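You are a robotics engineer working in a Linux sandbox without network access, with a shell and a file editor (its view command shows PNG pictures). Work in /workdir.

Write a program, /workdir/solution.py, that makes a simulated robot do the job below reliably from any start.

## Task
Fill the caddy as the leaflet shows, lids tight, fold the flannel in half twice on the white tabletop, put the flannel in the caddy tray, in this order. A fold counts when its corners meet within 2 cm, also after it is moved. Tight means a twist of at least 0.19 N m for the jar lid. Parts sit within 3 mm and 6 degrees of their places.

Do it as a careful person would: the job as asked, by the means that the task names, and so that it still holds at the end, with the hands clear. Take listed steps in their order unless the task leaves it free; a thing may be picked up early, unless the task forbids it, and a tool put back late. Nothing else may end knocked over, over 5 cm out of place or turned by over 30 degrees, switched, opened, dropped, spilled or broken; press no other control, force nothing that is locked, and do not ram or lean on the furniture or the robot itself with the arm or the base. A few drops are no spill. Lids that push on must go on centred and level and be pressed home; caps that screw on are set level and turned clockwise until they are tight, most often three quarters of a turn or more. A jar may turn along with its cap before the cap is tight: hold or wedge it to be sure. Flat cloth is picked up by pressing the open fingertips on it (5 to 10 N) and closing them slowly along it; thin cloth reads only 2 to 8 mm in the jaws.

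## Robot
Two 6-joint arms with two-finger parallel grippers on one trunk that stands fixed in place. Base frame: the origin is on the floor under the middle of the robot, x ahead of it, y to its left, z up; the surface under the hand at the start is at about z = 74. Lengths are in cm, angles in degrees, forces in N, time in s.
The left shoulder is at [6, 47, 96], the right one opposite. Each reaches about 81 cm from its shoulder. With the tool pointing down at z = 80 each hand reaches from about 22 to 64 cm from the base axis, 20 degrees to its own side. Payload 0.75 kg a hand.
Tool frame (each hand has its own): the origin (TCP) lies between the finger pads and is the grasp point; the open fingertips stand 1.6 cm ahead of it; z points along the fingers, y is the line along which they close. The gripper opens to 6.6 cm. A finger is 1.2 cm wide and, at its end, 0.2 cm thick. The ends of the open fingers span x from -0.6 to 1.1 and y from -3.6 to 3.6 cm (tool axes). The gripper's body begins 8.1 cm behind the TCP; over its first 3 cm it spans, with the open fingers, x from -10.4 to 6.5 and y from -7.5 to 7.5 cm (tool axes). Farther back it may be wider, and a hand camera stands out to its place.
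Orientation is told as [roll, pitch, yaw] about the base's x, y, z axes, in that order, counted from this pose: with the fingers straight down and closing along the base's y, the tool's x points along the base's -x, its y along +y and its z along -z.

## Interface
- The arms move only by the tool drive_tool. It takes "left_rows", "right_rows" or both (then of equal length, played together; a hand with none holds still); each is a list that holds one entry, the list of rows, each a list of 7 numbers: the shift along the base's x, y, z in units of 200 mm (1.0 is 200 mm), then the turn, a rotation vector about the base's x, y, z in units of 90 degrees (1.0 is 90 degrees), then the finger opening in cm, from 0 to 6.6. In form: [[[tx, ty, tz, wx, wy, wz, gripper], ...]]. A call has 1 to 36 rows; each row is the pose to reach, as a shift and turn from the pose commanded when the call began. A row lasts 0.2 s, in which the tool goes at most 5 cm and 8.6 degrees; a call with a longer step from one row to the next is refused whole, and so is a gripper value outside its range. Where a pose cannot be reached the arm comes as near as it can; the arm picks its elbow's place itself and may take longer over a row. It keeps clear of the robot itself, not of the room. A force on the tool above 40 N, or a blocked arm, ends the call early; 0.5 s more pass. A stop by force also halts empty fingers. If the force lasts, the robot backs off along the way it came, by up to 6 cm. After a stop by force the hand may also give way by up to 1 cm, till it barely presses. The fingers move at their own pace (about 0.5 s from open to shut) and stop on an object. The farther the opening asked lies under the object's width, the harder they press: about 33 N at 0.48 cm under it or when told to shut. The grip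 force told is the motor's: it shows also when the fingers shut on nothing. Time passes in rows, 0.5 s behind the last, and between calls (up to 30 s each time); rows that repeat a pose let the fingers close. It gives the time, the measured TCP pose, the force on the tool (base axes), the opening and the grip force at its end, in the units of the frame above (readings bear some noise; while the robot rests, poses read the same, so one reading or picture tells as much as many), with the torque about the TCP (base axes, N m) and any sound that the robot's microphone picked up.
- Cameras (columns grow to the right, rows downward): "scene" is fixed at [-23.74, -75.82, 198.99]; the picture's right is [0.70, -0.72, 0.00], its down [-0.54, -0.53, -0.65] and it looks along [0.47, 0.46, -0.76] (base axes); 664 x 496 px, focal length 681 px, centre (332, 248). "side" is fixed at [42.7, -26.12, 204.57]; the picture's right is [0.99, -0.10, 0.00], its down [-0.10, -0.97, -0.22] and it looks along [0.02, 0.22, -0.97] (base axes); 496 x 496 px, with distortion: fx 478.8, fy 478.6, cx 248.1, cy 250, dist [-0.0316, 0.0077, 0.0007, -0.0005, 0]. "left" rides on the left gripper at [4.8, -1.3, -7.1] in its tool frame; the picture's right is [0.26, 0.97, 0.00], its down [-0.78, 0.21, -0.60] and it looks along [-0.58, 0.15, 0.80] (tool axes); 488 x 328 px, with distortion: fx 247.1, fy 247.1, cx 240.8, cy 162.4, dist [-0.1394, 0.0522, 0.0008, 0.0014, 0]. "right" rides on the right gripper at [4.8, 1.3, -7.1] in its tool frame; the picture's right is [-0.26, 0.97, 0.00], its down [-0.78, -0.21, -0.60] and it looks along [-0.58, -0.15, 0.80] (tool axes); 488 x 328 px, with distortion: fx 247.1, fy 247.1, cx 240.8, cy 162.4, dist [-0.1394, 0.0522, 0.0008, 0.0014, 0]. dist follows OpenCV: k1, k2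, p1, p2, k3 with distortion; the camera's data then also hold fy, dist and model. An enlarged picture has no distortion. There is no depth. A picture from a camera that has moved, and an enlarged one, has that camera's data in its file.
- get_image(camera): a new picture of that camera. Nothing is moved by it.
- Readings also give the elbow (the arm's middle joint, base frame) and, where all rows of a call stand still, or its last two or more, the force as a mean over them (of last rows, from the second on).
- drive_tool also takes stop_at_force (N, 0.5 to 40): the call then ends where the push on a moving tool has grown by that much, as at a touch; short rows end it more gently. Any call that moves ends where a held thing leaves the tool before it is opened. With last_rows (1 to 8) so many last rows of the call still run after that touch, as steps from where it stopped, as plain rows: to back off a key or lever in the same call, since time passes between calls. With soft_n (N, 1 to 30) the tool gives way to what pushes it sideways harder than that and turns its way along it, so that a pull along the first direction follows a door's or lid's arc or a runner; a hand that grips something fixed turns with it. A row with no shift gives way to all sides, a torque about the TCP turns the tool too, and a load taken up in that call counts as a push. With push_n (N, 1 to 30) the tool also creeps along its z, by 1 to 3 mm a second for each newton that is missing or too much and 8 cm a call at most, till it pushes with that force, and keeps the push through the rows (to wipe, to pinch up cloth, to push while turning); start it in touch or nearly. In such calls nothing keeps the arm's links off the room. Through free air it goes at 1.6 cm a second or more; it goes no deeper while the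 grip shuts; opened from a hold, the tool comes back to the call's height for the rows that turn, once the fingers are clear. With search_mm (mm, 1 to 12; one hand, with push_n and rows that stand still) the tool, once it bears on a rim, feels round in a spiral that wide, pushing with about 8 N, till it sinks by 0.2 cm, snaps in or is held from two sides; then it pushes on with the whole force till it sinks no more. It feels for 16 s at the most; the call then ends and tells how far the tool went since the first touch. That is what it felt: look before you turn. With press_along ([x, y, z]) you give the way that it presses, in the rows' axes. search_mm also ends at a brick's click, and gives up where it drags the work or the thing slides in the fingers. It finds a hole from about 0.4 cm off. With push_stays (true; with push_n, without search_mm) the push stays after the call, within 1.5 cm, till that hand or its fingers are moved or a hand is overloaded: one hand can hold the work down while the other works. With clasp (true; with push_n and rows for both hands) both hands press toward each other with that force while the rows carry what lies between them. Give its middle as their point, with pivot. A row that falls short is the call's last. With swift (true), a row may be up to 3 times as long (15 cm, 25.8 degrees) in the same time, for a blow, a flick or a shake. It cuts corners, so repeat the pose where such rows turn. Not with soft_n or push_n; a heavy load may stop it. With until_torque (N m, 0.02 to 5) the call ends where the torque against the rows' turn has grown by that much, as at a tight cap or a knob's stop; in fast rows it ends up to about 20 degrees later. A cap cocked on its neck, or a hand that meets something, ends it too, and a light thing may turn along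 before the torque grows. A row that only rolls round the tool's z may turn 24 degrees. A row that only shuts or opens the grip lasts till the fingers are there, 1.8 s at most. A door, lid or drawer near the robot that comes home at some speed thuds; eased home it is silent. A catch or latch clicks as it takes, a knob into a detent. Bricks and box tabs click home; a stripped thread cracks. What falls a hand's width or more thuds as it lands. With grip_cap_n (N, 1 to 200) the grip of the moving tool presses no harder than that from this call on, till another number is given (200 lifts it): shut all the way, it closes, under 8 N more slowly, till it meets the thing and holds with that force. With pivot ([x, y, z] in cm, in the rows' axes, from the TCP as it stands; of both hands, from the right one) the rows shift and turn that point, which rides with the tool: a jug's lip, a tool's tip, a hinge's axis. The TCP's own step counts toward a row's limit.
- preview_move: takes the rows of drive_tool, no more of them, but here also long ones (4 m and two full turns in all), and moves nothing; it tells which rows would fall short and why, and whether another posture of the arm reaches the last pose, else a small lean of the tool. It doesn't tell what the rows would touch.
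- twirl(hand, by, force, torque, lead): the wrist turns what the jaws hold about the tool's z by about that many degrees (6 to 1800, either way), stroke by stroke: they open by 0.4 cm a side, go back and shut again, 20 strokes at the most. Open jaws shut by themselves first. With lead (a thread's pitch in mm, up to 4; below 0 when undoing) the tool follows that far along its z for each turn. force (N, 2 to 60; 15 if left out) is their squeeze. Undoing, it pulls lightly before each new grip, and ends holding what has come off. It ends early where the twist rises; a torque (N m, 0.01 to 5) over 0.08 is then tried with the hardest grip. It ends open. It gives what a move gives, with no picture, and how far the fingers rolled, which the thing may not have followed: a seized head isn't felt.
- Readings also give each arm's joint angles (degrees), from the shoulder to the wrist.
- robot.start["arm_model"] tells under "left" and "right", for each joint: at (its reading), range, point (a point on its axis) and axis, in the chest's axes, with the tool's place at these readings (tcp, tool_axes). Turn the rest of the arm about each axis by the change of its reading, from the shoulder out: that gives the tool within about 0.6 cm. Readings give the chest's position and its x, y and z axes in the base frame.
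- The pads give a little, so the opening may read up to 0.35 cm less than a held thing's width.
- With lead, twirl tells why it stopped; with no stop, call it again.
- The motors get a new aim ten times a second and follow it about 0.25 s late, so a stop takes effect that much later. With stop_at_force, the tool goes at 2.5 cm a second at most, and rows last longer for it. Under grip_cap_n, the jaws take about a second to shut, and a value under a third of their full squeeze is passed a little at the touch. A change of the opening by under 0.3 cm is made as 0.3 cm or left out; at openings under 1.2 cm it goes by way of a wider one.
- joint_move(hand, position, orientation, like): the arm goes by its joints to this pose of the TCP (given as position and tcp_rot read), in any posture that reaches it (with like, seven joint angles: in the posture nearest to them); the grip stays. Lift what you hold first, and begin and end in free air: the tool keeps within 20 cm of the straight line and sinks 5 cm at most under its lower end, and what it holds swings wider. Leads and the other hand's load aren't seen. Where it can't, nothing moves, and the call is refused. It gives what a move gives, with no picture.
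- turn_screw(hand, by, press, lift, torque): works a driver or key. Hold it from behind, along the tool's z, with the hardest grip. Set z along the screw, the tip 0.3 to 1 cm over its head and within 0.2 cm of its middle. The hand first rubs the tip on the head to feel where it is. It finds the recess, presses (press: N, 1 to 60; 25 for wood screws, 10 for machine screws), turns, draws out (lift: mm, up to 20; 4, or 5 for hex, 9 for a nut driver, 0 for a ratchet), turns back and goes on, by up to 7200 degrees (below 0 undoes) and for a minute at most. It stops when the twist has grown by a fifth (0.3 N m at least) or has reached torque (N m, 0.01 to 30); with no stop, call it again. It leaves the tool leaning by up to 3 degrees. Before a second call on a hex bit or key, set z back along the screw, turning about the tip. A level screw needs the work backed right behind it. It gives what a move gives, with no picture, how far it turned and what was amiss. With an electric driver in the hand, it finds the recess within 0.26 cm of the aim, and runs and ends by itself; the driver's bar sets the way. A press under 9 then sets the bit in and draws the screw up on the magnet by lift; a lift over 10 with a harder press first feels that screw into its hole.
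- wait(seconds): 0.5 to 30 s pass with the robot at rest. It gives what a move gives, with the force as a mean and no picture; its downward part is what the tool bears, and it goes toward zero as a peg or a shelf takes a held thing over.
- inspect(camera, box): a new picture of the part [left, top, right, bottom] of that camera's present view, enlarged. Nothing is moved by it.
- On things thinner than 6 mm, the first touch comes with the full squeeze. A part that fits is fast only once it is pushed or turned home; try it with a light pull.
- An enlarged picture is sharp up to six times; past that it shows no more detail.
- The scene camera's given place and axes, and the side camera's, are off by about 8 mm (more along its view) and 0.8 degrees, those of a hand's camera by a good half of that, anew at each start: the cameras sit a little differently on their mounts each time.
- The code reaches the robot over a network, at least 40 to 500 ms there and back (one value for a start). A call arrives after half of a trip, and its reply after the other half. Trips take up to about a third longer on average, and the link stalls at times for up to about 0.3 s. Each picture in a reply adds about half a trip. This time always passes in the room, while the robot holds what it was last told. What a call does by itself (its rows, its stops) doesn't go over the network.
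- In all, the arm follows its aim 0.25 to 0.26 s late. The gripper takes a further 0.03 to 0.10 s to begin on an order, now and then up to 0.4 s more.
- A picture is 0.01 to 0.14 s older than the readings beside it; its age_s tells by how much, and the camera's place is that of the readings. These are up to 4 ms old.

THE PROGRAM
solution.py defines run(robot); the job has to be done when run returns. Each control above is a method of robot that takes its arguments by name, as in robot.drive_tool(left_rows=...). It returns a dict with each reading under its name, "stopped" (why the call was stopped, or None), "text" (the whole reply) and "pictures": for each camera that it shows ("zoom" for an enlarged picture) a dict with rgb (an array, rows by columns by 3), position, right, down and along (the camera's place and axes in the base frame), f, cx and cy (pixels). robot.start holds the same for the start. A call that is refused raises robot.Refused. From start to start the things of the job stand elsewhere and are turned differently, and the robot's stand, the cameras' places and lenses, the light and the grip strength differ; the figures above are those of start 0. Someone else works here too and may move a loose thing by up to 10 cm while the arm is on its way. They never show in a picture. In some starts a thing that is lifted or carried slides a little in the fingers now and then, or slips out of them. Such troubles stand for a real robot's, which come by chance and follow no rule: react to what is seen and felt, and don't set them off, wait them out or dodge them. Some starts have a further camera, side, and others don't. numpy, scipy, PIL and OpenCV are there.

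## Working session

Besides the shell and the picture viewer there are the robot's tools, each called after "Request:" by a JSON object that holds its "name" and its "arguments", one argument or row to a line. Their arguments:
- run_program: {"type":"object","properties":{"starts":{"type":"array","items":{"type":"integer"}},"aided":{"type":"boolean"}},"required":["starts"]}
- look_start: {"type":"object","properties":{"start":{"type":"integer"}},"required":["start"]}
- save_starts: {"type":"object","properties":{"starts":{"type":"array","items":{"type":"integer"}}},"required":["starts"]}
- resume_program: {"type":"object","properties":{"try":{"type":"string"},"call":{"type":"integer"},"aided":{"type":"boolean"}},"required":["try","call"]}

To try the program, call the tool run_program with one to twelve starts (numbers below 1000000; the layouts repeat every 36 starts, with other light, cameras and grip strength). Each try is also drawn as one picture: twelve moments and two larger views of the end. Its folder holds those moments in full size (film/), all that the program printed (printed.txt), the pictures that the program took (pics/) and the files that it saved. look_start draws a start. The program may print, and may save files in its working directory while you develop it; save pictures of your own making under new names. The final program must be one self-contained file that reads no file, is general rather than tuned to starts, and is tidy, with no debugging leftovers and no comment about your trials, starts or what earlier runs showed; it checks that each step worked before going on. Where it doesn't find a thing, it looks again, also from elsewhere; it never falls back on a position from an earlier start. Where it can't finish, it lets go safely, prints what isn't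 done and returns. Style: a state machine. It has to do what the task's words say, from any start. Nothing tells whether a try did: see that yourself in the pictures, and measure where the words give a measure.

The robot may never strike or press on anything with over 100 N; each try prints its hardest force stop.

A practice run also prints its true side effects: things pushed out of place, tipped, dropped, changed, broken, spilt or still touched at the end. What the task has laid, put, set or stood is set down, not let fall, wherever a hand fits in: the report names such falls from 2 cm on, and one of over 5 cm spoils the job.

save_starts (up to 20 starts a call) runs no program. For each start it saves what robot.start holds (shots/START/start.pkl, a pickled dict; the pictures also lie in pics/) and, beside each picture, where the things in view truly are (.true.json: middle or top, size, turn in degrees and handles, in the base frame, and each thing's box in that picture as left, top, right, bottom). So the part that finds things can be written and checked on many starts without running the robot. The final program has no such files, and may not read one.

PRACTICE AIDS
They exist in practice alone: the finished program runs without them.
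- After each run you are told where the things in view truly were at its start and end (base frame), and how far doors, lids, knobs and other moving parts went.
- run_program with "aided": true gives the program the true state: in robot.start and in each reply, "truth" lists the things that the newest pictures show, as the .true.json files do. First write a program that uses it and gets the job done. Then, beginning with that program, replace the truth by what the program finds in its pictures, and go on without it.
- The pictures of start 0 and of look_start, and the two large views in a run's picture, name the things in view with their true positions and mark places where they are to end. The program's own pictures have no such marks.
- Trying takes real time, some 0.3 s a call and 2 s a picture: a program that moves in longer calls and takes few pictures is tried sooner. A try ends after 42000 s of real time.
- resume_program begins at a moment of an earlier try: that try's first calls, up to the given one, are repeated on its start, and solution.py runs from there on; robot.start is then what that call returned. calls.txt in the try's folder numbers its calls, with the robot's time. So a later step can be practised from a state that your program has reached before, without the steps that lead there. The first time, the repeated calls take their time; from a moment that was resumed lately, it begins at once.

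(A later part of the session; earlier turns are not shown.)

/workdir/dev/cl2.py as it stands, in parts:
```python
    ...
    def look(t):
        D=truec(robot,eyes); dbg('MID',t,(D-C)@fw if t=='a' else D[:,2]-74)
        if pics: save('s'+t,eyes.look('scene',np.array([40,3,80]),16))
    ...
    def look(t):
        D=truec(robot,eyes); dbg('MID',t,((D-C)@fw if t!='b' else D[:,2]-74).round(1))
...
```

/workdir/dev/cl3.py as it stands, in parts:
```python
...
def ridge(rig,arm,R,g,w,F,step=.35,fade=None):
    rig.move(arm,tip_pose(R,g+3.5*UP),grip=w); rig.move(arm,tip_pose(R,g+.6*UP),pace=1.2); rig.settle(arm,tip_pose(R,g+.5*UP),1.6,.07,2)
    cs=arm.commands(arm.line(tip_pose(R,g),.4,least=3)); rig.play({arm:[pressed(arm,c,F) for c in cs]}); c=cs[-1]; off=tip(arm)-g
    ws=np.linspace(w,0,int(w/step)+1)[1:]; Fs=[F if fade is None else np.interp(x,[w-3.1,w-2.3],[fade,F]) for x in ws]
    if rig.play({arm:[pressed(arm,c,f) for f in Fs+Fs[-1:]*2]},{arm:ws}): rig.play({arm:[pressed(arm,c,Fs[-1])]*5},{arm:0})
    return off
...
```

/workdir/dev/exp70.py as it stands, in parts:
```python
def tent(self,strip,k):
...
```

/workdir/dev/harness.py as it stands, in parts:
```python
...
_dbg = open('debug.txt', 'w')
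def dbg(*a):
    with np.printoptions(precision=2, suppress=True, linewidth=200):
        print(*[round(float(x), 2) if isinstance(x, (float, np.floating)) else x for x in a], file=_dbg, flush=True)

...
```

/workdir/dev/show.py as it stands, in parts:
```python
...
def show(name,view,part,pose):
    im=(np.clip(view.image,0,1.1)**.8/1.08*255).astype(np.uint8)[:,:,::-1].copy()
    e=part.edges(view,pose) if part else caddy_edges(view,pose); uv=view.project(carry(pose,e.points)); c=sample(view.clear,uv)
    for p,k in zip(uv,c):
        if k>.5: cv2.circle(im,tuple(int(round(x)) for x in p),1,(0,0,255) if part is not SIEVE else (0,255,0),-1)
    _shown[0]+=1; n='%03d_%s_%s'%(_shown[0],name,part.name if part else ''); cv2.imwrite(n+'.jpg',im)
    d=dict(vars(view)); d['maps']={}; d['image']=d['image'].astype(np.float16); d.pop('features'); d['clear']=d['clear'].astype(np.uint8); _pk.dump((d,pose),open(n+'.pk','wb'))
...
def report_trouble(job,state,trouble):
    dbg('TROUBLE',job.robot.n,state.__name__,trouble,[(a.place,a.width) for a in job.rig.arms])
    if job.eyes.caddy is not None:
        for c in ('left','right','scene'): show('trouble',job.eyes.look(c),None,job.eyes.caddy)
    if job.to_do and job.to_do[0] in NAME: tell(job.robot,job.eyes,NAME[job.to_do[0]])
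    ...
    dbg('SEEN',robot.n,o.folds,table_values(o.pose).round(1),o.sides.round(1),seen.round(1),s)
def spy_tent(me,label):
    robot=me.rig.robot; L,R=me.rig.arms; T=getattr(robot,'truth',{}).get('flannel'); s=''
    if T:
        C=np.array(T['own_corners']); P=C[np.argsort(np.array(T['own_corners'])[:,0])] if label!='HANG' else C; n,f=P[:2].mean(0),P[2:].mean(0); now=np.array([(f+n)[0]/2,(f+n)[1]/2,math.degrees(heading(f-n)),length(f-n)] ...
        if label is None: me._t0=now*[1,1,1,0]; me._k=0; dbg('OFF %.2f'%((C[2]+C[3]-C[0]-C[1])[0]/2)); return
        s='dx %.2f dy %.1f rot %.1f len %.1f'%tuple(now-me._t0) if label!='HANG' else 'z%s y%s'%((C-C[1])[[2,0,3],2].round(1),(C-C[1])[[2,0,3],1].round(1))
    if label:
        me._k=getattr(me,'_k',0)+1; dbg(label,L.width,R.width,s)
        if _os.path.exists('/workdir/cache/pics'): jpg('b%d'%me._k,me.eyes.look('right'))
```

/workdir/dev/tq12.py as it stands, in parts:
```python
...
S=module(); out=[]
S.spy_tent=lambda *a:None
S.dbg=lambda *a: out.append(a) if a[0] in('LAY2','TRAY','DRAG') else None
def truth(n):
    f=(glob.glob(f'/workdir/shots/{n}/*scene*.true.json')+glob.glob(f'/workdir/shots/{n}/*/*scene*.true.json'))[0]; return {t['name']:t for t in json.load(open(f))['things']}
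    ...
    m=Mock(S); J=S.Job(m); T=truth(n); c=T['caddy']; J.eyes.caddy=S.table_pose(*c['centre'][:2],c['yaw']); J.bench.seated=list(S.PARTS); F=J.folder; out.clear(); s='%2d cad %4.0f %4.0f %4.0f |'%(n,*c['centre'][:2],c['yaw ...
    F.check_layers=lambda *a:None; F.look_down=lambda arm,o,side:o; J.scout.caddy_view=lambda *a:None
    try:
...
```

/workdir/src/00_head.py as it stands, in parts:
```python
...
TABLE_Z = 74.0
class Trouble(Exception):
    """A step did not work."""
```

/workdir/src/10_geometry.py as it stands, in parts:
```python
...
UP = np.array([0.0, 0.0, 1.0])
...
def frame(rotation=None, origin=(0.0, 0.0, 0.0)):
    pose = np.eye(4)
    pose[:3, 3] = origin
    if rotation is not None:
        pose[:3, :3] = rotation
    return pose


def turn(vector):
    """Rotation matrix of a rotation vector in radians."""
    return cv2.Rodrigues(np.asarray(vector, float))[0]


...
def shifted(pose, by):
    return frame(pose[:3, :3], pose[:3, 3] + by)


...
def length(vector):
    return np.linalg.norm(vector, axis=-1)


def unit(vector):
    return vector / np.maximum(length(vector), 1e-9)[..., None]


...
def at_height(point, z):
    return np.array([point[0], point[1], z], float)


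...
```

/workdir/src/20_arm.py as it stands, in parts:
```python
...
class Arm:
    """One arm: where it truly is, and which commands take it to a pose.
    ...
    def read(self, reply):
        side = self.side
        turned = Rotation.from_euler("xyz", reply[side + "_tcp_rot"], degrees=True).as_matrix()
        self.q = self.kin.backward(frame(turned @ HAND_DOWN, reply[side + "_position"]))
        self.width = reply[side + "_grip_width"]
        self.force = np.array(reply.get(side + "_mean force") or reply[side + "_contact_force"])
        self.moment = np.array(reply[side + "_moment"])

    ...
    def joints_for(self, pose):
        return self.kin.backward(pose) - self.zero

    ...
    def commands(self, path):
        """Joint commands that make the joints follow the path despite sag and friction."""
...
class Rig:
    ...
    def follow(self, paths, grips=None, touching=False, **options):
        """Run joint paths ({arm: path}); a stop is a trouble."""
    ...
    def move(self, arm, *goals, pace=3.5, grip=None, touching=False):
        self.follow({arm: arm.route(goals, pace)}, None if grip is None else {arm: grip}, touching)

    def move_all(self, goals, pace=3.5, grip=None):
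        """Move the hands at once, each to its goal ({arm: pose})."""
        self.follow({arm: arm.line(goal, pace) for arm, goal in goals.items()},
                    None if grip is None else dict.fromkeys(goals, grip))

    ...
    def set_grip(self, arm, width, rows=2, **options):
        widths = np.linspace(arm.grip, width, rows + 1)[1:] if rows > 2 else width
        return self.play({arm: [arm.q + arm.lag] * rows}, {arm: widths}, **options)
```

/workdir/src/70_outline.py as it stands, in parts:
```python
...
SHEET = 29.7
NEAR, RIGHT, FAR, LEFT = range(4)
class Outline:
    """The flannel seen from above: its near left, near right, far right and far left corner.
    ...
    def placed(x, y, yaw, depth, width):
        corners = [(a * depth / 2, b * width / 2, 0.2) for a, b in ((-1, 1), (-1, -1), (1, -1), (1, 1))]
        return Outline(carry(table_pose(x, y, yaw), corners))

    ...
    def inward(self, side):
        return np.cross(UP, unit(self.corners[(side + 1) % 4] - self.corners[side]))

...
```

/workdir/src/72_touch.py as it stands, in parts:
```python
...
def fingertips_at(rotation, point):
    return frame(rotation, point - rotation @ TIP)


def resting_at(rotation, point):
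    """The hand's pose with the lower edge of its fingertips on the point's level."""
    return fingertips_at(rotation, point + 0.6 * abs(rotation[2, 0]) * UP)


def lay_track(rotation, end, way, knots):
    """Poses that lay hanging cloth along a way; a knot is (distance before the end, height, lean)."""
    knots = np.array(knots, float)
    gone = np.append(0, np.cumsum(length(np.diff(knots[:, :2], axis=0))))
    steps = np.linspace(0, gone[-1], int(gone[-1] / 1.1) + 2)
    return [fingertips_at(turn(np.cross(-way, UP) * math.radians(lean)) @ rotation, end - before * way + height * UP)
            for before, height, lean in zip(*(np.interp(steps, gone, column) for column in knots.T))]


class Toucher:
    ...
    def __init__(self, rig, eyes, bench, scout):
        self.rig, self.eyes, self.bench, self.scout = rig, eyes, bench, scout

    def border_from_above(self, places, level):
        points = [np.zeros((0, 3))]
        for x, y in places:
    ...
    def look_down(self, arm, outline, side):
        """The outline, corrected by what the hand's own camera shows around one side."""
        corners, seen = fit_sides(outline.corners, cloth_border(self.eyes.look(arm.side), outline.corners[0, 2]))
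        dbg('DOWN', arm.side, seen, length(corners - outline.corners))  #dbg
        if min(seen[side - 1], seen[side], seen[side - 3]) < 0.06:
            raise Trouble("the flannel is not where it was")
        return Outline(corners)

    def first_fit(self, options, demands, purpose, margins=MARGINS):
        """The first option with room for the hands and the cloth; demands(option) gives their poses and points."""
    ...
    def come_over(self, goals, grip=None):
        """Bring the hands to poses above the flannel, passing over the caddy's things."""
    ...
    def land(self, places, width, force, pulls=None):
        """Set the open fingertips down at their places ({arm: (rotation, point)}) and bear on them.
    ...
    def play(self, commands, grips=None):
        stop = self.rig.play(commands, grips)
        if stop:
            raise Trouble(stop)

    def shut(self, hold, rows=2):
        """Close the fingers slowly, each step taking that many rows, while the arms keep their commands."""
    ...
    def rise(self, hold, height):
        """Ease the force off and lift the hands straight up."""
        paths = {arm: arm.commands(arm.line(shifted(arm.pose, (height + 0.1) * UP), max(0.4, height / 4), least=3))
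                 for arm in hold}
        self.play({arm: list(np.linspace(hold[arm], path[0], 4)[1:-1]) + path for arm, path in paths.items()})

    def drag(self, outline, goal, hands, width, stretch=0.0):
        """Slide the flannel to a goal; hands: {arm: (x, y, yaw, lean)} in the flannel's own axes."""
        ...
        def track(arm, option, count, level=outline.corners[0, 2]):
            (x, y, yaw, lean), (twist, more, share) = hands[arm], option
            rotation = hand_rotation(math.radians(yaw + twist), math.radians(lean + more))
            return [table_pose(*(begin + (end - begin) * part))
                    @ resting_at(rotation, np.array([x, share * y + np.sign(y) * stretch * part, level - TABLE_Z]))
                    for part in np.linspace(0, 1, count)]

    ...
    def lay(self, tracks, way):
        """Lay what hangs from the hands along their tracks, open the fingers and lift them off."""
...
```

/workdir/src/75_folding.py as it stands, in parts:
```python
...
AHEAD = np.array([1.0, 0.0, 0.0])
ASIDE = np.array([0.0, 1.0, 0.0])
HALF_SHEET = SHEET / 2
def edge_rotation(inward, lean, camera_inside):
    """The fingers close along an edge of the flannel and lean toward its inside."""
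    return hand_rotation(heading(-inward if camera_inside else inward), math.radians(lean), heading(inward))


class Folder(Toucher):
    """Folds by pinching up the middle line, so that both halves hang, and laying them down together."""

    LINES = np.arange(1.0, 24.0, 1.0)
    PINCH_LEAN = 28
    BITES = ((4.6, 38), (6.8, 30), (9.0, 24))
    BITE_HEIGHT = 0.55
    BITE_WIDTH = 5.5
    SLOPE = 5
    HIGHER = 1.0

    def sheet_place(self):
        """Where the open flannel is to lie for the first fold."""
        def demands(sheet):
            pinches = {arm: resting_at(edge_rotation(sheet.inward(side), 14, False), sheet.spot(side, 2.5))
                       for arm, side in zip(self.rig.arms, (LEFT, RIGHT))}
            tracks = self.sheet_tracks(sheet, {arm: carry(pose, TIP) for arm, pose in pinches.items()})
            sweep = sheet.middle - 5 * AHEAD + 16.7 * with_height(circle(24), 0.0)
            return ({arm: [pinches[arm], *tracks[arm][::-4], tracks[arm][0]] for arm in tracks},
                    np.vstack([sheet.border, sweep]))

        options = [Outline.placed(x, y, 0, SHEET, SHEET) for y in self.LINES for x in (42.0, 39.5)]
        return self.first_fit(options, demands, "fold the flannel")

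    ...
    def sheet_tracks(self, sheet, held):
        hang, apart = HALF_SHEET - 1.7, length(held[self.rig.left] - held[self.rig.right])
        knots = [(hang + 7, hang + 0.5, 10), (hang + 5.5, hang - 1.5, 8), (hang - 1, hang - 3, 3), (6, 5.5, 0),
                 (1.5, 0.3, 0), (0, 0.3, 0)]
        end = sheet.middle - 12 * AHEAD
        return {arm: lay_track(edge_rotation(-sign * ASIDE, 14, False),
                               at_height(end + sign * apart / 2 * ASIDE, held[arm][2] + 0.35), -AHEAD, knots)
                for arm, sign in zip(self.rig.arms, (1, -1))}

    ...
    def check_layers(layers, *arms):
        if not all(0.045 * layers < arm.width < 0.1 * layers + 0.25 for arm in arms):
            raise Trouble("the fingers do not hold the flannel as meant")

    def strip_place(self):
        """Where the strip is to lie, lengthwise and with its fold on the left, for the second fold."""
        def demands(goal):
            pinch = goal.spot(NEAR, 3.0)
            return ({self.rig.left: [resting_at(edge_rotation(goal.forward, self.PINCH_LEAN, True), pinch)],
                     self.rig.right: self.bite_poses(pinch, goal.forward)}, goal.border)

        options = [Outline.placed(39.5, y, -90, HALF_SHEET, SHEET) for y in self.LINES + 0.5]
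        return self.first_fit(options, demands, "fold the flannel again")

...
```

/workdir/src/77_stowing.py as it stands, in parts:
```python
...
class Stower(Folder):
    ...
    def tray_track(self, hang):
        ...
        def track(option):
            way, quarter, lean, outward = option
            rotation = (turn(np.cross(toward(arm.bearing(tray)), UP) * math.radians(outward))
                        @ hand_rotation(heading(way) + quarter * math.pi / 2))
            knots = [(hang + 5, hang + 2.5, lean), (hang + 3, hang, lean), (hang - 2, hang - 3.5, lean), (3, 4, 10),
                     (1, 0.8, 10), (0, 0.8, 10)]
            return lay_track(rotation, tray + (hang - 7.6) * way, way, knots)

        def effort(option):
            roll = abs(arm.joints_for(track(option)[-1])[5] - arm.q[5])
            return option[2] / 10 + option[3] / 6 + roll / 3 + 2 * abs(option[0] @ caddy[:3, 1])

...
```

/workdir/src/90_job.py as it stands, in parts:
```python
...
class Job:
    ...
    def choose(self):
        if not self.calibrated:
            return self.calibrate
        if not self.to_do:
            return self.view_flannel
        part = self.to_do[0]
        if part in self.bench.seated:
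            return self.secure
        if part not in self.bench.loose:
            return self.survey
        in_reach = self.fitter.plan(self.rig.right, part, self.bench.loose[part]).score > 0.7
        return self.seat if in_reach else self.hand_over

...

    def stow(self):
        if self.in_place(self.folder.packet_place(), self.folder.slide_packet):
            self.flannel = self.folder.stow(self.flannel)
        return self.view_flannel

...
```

```bash
cd /workdir
python3 - <<'E'
import re
p='/workdir/src/75_folding.py'; s=open(p).read()
a=s.index('    PINCH_LEAN = 28'); b=s.index('    def sheet_place')
s=s[:a]+'''    PINCH_LEAN, TENT_LEAN, BITE_LEAN = 28, 14, 40
    RIDGE_SLOPE = math.radians(28)
    # The right hand's ways onto the ridge. Each knot: distance from the pinch, height, opening, rows to get there.
    STROKES = (((8.2, 4.0, 6.6, 0), (8.2, 4.0, 5.0, 3), (7.6, 2.2, 1.2, 10), (7.5, 2.0, 0.0, 2)),
               ((5.2, 6.2, 6.6, 0), (5.2, 5.2, 0.9, 14), (7.6, 2.4, 0.9, 14), (7.5, 2.2, 0.0, 2)))

'''+s[b:]
a=s.index('    def strip_place')
s=s[:a]+'''    def tent_pose(self, foot, across):
        return fingertips_at(edge_rotation(across, self.TENT_LEAN, True), foot + 0.5 * across + 7.3 * UP)

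    def bite_pose(self, foot, across, distance, height):
        return fingertips_at(edge_rotation(-across, self.BITE_LEAN, True), foot + distance * across + height * UP)

    def strip_place(self):
        """Where the strip is to lie, lengthwise and with its fold on the left, for the second fold."""
        def demands(goal):
            foot, across = goal.spot(NEAR, 3.0), goal.forward
            bites = [self.bite_pose(foot, across, *stroke[k][:2]) for stroke in self.STROKES for k in (0, -1)]
            pinch = resting_at(edge_rotation(across, self.PINCH_LEAN, True), foot)
            return {self.rig.left: [pinch, self.tent_pose(foot, across)], self.rig.right: bites}, goal.border

        options = [Outline.placed(39.5, y, -90, HALF_SHEET, SHEET) for y in self.LINES + 0.5]
        return self.first_fit(options, demands, "fold the flannel again")

    def turn_strip(self, strip, goal):
        self.drag(strip, goal, {self.rig.left: (0, 9, 0, 18), self.rig.right: (0, -9, 90, 18)}, 1.5, 0.35)

    def smooth(self):
        """Stretch the strip flat again after a pinch that came to nothing."""
        strip, self.rumpled = self.rumpled, None
        self.drag(strip, strip, {self.rig.left: (2, 8, 0, 18), self.rig.right: (2, -8, 90, 18)}, 1.5, 2.2)

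    def fold_strip(self, strip):
        """The second fold. Returns where the packet should lie.

        The left hand pinches up the middle line near the first fold and raises it, so that
        both layers stand as a tent. The right hand closes on the tent's ridge near the open edge.
        """
        rig, (left, right) = self.rig, self.rig.arms
        sides = {left: NEAR, right: FAR}
        self.come_over({arm: resting_at(edge_rotation(strip.inward(side), 22, True), strip.spot(side, 1.0) + 13 * UP)
                        for arm, side in sides.items()}, Arm.OPEN)
        seen = {arm: self.look_down(arm, strip, side) for arm, side in sides.items()}
        across = unit(seen[left].inward(NEAR) - seen[right].inward(FAR))
        spot = seen[left].spot(NEAR, 3.0) - 0.3 * AHEAD - 0.1 * UP
        spy_fold(self, 'begin', seen[left], across)  #dbg
        hold, _ = self.land({left: (edge_rotation(across, self.PINCH_LEAN, True), spot)}, Arm.OPEN, 7.0)
        spy_fold(self, 'land', seen[left], across)  #dbg
        self.rumpled = strip
        self.shut(hold)
        spy_fold(self, 'L')  #dbg
        self.check_ridge(left)
        foot = at_height(left.tip, TABLE_Z)
        self.rise(hold, 0.5)
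        rig.move(left, self.tent_pose(foot, across), pace=0.8)
        spy_fold(self, 'T')  #dbg
        self.check_ridge(left)
        if not any(self.bite(foot - 0.3 * AHEAD, across, stroke) for stroke in self.STROKES):
            raise Trouble("the right hand does not get the flannel's middle line")
        self.rumpled = None
        return self.lay_strip(across)

    @staticmethod
    def holds_ridge(arm):
        """Four layers lie flat between the pads; a blunt crease reads more, a layer left behind less."""
        return 0.295 < arm.width < 0.47

    def check_ridge(self, arm):
        if not self.holds_ridge(arm):
            raise Trouble("the fingers do not hold a sharp crease of both layers")

    def bite(self, foot, across, stroke):
        """The right hand straddles the ridge and sinks as it closes, so that the inner layer keeps up.

        Returns whether it holds the ridge; if not, it lets go and draws back.
        """
        rig, arm, knots = self.rig, self.rig.right, np.array(stroke)
        begin = self.bite_pose(foot, across, *knots[0, :2])
        rig.move(arm, begin @ frame(None, -6 * UP), pace=1.5)
        rig.move(arm, begin, pace=0.7)
        rig.follow({arm: arm.line(begin, 1.0, least=3)})
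        rows = np.vstack([np.linspace(a, b, int(b[3]) + 1)[1:] for a, b in zip(knots, knots[1:])] + [knots[-1]] * 3)
        hold = arm.commands([arm.joints_for(self.bite_pose(foot, across, *row[:2])) for row in rows])
        if rig.play({arm: hold}, {arm: rows[:, 2]}):
            self.shut({arm: hold[-1]}, 1)
        spy_fold(self, 'b')  #dbg
        if self.holds_ridge(arm):
            return True
        rig.set_grip(arm, Arm.OPEN, 7)
        rig.move(arm, arm.pose @ frame(None, -6 * UP), pace=1.5)
        return False

    def lay_strip(self, across):
        """Lift the ridge, level it so that the halves hang, and lay them toward the robot."""
        left, right = self.rig.arms
        cos, sin = math.cos(self.RIDGE_SLOPE), math.sin(self.RIDGE_SLOPE)
        apart, higher = np.array([cos * across - sin * UP, sin * across + cos * UP]) @ (right.tip - left.tip)
        middle = at_height((left.tip + right.tip) / 2, TABLE_Z)
        hands = {left: (1, 35, 0.0), right: (-1, 12, higher)}

        def hanging(y):
            return {arm: fingertips_at(edge_rotation(sign * across, lean, True),
                                       np.array([middle[0], y, TABLE_Z + 16 + up]) - sign * apart / 2 * across)
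                    for arm, (sign, lean, up) in hands.items()}

        def tracks(end):
            return {arm: lay_track(edge_rotation(-sign * ASIDE, lean, True),
                                   np.array([end[0] - up, end[1] + sign * (apart / 2 + 0.05), TABLE_Z + 0.25]), -AHEAD,
                                   [(20 + up, 13 + up, 20), (17.5 + up, 11 + up, 20), (10 + up, 9 + up, 20),
                                    (4 + up / 2, 5.5 + up / 2, 10), (1, 0.5, 0), (0, 0.5, 0)], (3, 7, 6, 5, 1))
                    for arm, (sign, lean, up) in hands.items()}

        def packet(end):
            return Outline.placed(end[0] + 4.2, end[1] - 1.0, 0, HALF_SHEET, HALF_SHEET)

        lines = sorted(self.LINES - 3, key=lambda y: abs(y - middle[1] - 1.5))
        end = self.first_fit([(x, y) for y in lines for x in (30.0, 28.0)],
                             lambda end: ({arm: track[::-3] + track[:1] for arm, track in tracks(end).items()},
                                          np.vstack([packet(end).border, packet(end).border + 8 * AHEAD])),
                             "lay the flannel down")
        line = self.first_fit(np.linspace(middle[1], end[1] - 3, 8),
                              lambda y: ({arm: [pose] for arm, pose in hanging(y).items()}, []), "lift the flannel")
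        dbg('LAY2', middle, line, end, apart, higher)  #dbg
        self.rig.move_all({arm: shifted(arm.pose, 10 * UP + (line - middle[1]) * ASIDE) for arm in hands}, 1.2)
        self.rig.move_all(hanging(line), 1.2)
        spy_fold(self, 'hang')  #dbg
        self.check_layers(4, left, right)
        self.lay(tracks(end), -AHEAD)
        spy_fold(self, 'end')  #dbg
        return packet(end)
'''
open(p,'w').write(s)

p='/workdir/src/72_touch.py'; s=open(p).read()
s=s.replace('''def lay_track(rotation, end, way, knots):
    """Poses that lay hanging cloth along a way; a knot is (distance before the end, height, lean)."""
    knots = np.array(knots, float)
    gone = np.append(0, np.cumsum(length(np.diff(knots[:, :2], axis=0))))
    steps = np.linspace(0, gone[-1], int(gone[-1] / 1.1) + 2)
    return [fingertips_at(turn(np.cross(-way, UP) * math.radians(lean)) @ rotation, end - before * way + height * UP)
            for before, height, lean in zip(*(np.interp(steps, gone, column) for column in knots.T))]
''','''def lay_track(rotation, end, way, knots, counts):
    """Poses that lay hanging cloth along a way, so many from each knot (distance before the end, height, lean) on."""
    steps = np.vstack([np.linspace(a, b, count, endpoint=False) for a, b, count in zip(knots, knots[1:], counts)])
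    return [fingertips_at(turn(np.cross(-way, UP) * math.radians(lean)) @ rotation, end - before * way + height * UP)
            for before, height, lean in (*steps, knots[-1])]
''')
s=s.replace('''        self.rig, self.eyes, self.bench, self.scout = rig, eyes, bench, scout

    def border_from''','''        self.rig, self.eyes, self.bench, self.scout = rig, eyes, bench, scout
        self.rumpled = None

    def border_from''')
open(p,'w').write(s)
p='/workdir/src/75_folding.py'; s=open(p).read()
s=s.replace('''                               at_height(end + sign * apart / 2 * ASIDE, held[arm][2] + 0.35), -AHEAD, knots)''','''                               at_height(end + sign * apart / 2 * ASIDE, held[arm][2] + 0.35), -AHEAD, knots,
                               (2, 6, 7, 7, 1))''')
open(p,'w').write(s)
p='/workdir/src/77_stowing.py'; s=open(p).read()
s=s.replace("return lay_track(rotation, tray + (hang - 7.6) * way, way, knots)","return lay_track(rotation, tray + (hang - 7.6) * way, way, knots, (3, 6, 6, 4, 1))")
s=s.replace("return option[2] / 10 + option[3] / 6 + roll / 3 + 2 * abs(option[0] @ caddy[:3, 1])","return option[2] / 10 + option[3] / 6 + roll / 3 + 2 * abs(option[0] @ caddy[:3, 1]) - 1.5 * option[1]")
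open(p,'w').write(s)
p='/workdir/src/90_job.py'; s=open(p).read()
s=s.replace('''        if not self.to_do:
            return self.view_flannel
        part''','''        if not self.to_do:
            return self.smooth if self.folder.rumpled else self.view_flannel
        part''')
s=s.replace('''    def stow(self):''','''    def smooth(self):
        self.folder.smooth()
        return self.view_flannel

    def stow(self):''')
open(p,'w').write(s)
s=open('/workdir/dev/show.py').read()
s=s[:s.index('def spy_tent')]+'''def spy_fold(me,label,seen=None,across=None):
    robot=me.rig.robot; L,R=me.rig.arms
    if 'flannel' not in getattr(robot,'truth',{}):
        if label in('L','T','b','hang'): dbg('F2',label,L.width,R.width)
        return
    if label!='land': me.eyes.look('scene')
    C=np.array(robot.truth['flannel']['own_corners'])
    if label=='begin':
        i=np.argsort(C[:,0]); me._o=o=[*sorted(i[:2],key=lambda k:-C[k,2]),*sorted(i[2:],key=lambda k:-C[k,2])]; me._T=C; me._M=np.array(robot.truth['flannel']['centre']); _dbg.write('\\nF2 d %.2f'%((C[o[0]]+C[o[2]]-C[o[1]]-C[o[3]])[0]/2)); return
    o=me._o; D=(C-C.mean(0))[o]; f=lambda v:' '.join('%.1f'%x for x in v)
    if label=='land':
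        fw=np.cross(UP,across); m=me._T.mean(0); mid=2*me._M-m; p=mid+(m-mid)*3/14.85; s='land %.2f len %.1f'%((L.tip-p)@fw,seen.sides[NEAR])
    elif label=='hang': s='hang z %s y %s'%(f(D[:,2]),f(D[:,1]))
    elif label=='end': s='END %.2f x %s y %s\\n'%(length(C[:,None]-C).max(),f(D[:,0]),f(D[:,1]))
    else: s='%s %.2f u %s'%(label,R.width if label=='b' else L.width,f((C-me._T)[o,0]))
    _dbg.write(' | '+s); _dbg.flush()
'''
s=s.replace("    dbg('TROUBLE',job.robot.n","    dbg(''); dbg('TROUBLE',job.robot.n")
open('/workdir/dev/show.py','w').write(s)
E
sed -i "s/dbg('LAY2', middle, line, end, apart, higher)/spy_lay(middle, line, end, apart, higher)/" src/75_folding.py; echo "def spy_lay(*a): pass" >> dev/show.py
sed -i 's/S.spy_tent=lambda \*a:None/S.spy_fold=lambda *a:None; S.spy_lay=lambda *a: out.append(("LAY2",)+a)/; s/F.check_layers=lambda \*a:None;/F.check_layers=lambda *a:None; F.holds_ridge=lambda a:True;/' dev/tq12.py
dev/mk2.sh dev/exp60.py && time python3 dev/tq12.py
```

```text
ok
 0 cad   44  -29  -68 | A 42 2 B 1.5 P [49.  3.  5.] ; ; up 2 lay [30.  4.] ; T [ 1. -0.] (1, 10, 0)
 1 cad   44  -30 -100 | A 42 3 B 3.5 P [49.  3.  5.] ; ; up 4 lay [30.  6.] ; T [ 1. -0.] (1, 10, 0)
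REACH right [47.8  3.9 89.2] [ 53.  57.  34.  -9.  68. 144.]
 2 cad   49  -27   -7 | A 40 5 B 8.5 P [49.  3.  5.] ; ; up 9 lay [28.  9.] ; T [1. 0.] (1, 10, 0)
REACH right [47.8  3.9 89.2] [ 53.  56.  34.  -9.  68. 144.]
 3 cad   42  -29  -23 | A 42 5 B 7.5 P [49.  3.  5.] ; ; up 8 lay [28.  9.] ; T [ 1. -0.] (1, 10, 0)
 4 cad   45  -30 -108 | A 42 5 B 4.5 P [49.  3.  5.] ; ; up 5 lay [30.  7.] ; T [ 1. -0.] (1, 10, 0)
REACH right [47.8  3.9 89.3] [ 53.  57.  33.  -9.  68. 144.]
 5 cad   43  -23 -103 | A 42 11 B 11.5 P [49.  3.  5.] (0,0,0.65); (45,0); up 9 lay [28.  9.] ; T [ 1. -0.] (1, 10, 0)
REACH right [47.8  3.9 89.2] [ 53.  56.  34.  -9.  68. 144.]
 6 cad   42  -29 -158 | A 42 8 B 8.5 P [49.  3.  5.] (0,0,0.65); ; up 9 lay [28.  9.] ; T [-1. -0.] (1, 10, 0)
 7 cad   45  -29   -8 | A 40 4 B 6.5 P [49.  3.  5.] ; ; up 7 lay [28.  9.] ; T [ 1. -0.] (1, 10, 0)
 8 cad   41  -26  -78 | A 42 4 B 4.5 P [49.  3.  5.] ; ; up 5 lay [30.  7.] ; T [1. 0.] (1, 10, 0)
 9 cad   43  -30   68 | A 42 2 B 3.5 P [49.  3.  5.] ; ; up 4 lay [30.  6.] ; T [-1. -0.] (1, 10, 0)
10 cad   39  -30  -14 | A 42 4 B 5.5 P [49.  3.  5.] ; ; up 6 lay [28.  8.] ; T [1. 0.] (1, 10, 0)
11 cad   45  -30  -87 | A 42 1 B 1.5 P [49.  3.  5.] ; ; up 2 lay [30.  4.] ; T [1. 0.] (1, 10, 0)
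REACH right [47.8  3.9 89.2] [ 53.  56.  34.  -9.  68. 144.]
12 cad   37  -28    7 | A 42 5 B 7.5 P [49.  3.  5.] ; ; up 8 lay [28.  9.] ; T [ 1. -0.] (1, 10, 0)
13 cad   46  -26   95 | A 40 1 B 4.5 P [49.  3.  5.] ; ; up 5 lay [30.  7.] ; T [-1.  0.] (1, 10, 0)
REACH right [47.2  3.9 89.4] [ 53.  56.  34.  -8.  69. 143.]
REACH right [47.8  4.  89.4] [ 53.  57.  33.  -9.  68. 143.]
14 cad   40  -24  174 | A 40 13 B 13.5 P [49.  3.  5.] (0,0,0.65); (45,10); up 8 lay [28.  9.] ; T [-1.  0.] (1, 10, 0)
15 cad   41  -27   94 | A 42 1 B 2.5 P [49.  3.  5.] ; ; up 3 lay [30.  5.] ; T [-1.  0.] (1, 10, 0)
16 cad   51  -32  -94 | A 42 1 B 1.5 P [49.  3.  5.] ; ; up 2 lay [30.  4.] ; T [1. 0.] (1, 10, 0)
17 cad   46  -31  -77 | A 42 1 B 1.5 P [49.  3.  5.] ; ; up 2 lay [30.  4.] ; T [1. 0.] (1, 10, 0)
18 cad   44  -30  -67 | A 42 1 B 1.5 P [49.  3.  5.] ; ; up 2 lay [30.  4.] ; T [ 1. -0.] (1, 10, 0)
19 cad   43  -27   72 | A 42 5 B 6.5 P [49.  3.  5.] ; ; up 7 lay [28.  9.] ; T [-1. -0.] (1, 10, 0)
20 cad   38  -33  -70 | A 42 1 B 1.5 P [49.  3.  5.] ; ; up 2 lay [30.  4.] ; T [1. 0.] (1, 10, 0)
21 cad   40  -30   15 | A 42 4 B 6.5 P [49.  3.  5.] ; ; up 7 lay [28.  9.] ; T [1. 0.] (1, 10, 0)
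22 cad   40  -27  110 | A 40 4 B 5.5 P [49.  3.  5.] ; ; up 6 lay [28.  8.] ; T [-1. -0.] (1, 10, 0)
23 cad   40  -25  -88 | A 42 7 B 5.5 P [49.  3.  5.] (45,0); ; up 6 lay [28.  8.] ; T [1. 0.] (1, 10, 0)
HANDS 0.7 (array([47.9,  7.3, 92. ]), array([32.2,  4.1, 91.1]))
REACH right [49.2  2.6 89.1] [ 51.  57.  32.  -8.  69. 141.]
REACH right [49.7  2.7 89.1] [ 51.  58.  30.  -9.  69. 141.]
REACH right [49.4  2.8 87.6] [ 51.  58.  33.  -9.  67. 142.]
REACH right [49.4  2.9 86.5] [ 51.  59.  34.  -8.  66. 142.]
24 cad   41  -18  -94 | A 40 14 B 5.5 P [49.  3.  5.] (-90,0,0.65); (45,0); up 6 lay [30.  8.] ; T [1. 0.] (1, 10, 0)
25 cad   42  -32  -66 | A 42 1 B 1.5 P [49.  3.  5.] ; ; up 2 lay [30.  4.] ; T [1. 0.] (1, 10, 0)
26 cad   47  -30  -90 | A 42 2 B 1.5 P [49.  3.  5.] ; ; up 2 lay [30.  4.] ; T [1. 0.] (1, 10, 0)
27 cad   35  -31  180 | A 42 6 B 6.5 P [49.  3.  5.] (45,0); ; up 7 lay [28.  9.] ; T [-1.  0.] (1, 10, 0)
28 cad   46  -28 -111 | A 42 7 B 7.5 P [49.  3.  5.] (0,0,0.65); ; up 8 lay [28.  9.] ; T [ 1. -0.] (1, 10, 0)
29 cad   39  -26  -85 | A 42 5 B 4.5 P [49.  3.  5.] (45,0); ; up 5 lay [30.  7.] ; T [ 1. -0.] (1, 10, 0)
30 cad   48  -29 -111 | A 42 6 B 6.5 P [49.  3.  5.] (0,0,0.65); ; up 7 lay [28.  9.] ; T [ 1. -0.] (1, 10, 0)
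31 cad   42  -26   78 | A 42 4 B 6.5 P [49.  3.  5.] ; ; up 7 lay [28.  9.] ; T [-1.  0.] (1, 10, 0)
REACH right [47.8  3.9 89.2] [ 53.  56.  34.  -9.  68. 144.]
32 cad   39  -28   10 | A 42 4 B 7.5 P [49.  3.  5.] ; ; up 8 lay [28.  9.] ; T [1. 0.] (1, 10, 0)
33 cad   47  -31   70 | A 42 1 B 3.5 P [49.  3.  5.] ; ; up 4 lay [30.  6.] ; T [-1.  0.] (1, 10, 0)
34 cad   38  -30  176 | A 42 7 B 7.5 P [49.  3.  5.] (0,0,0.65); ; up 8 lay [28.  9.] ; T [-1.  0.] (1, 10, 0)
REACH right [47.8  3.9 89.2] [ 53.  57.  34.  -9.  68. 144.]
35 cad   44  -25 -101 | A 42 9 B 9.5 P [49.  3.  5.] (-90,0,0.65); (0,10); up 9 lay [28.  9.] ; T [1. 0.] (1, 10, 0)
real	0m33.318s
user	0m33.124s
sys	0m0.200s
```

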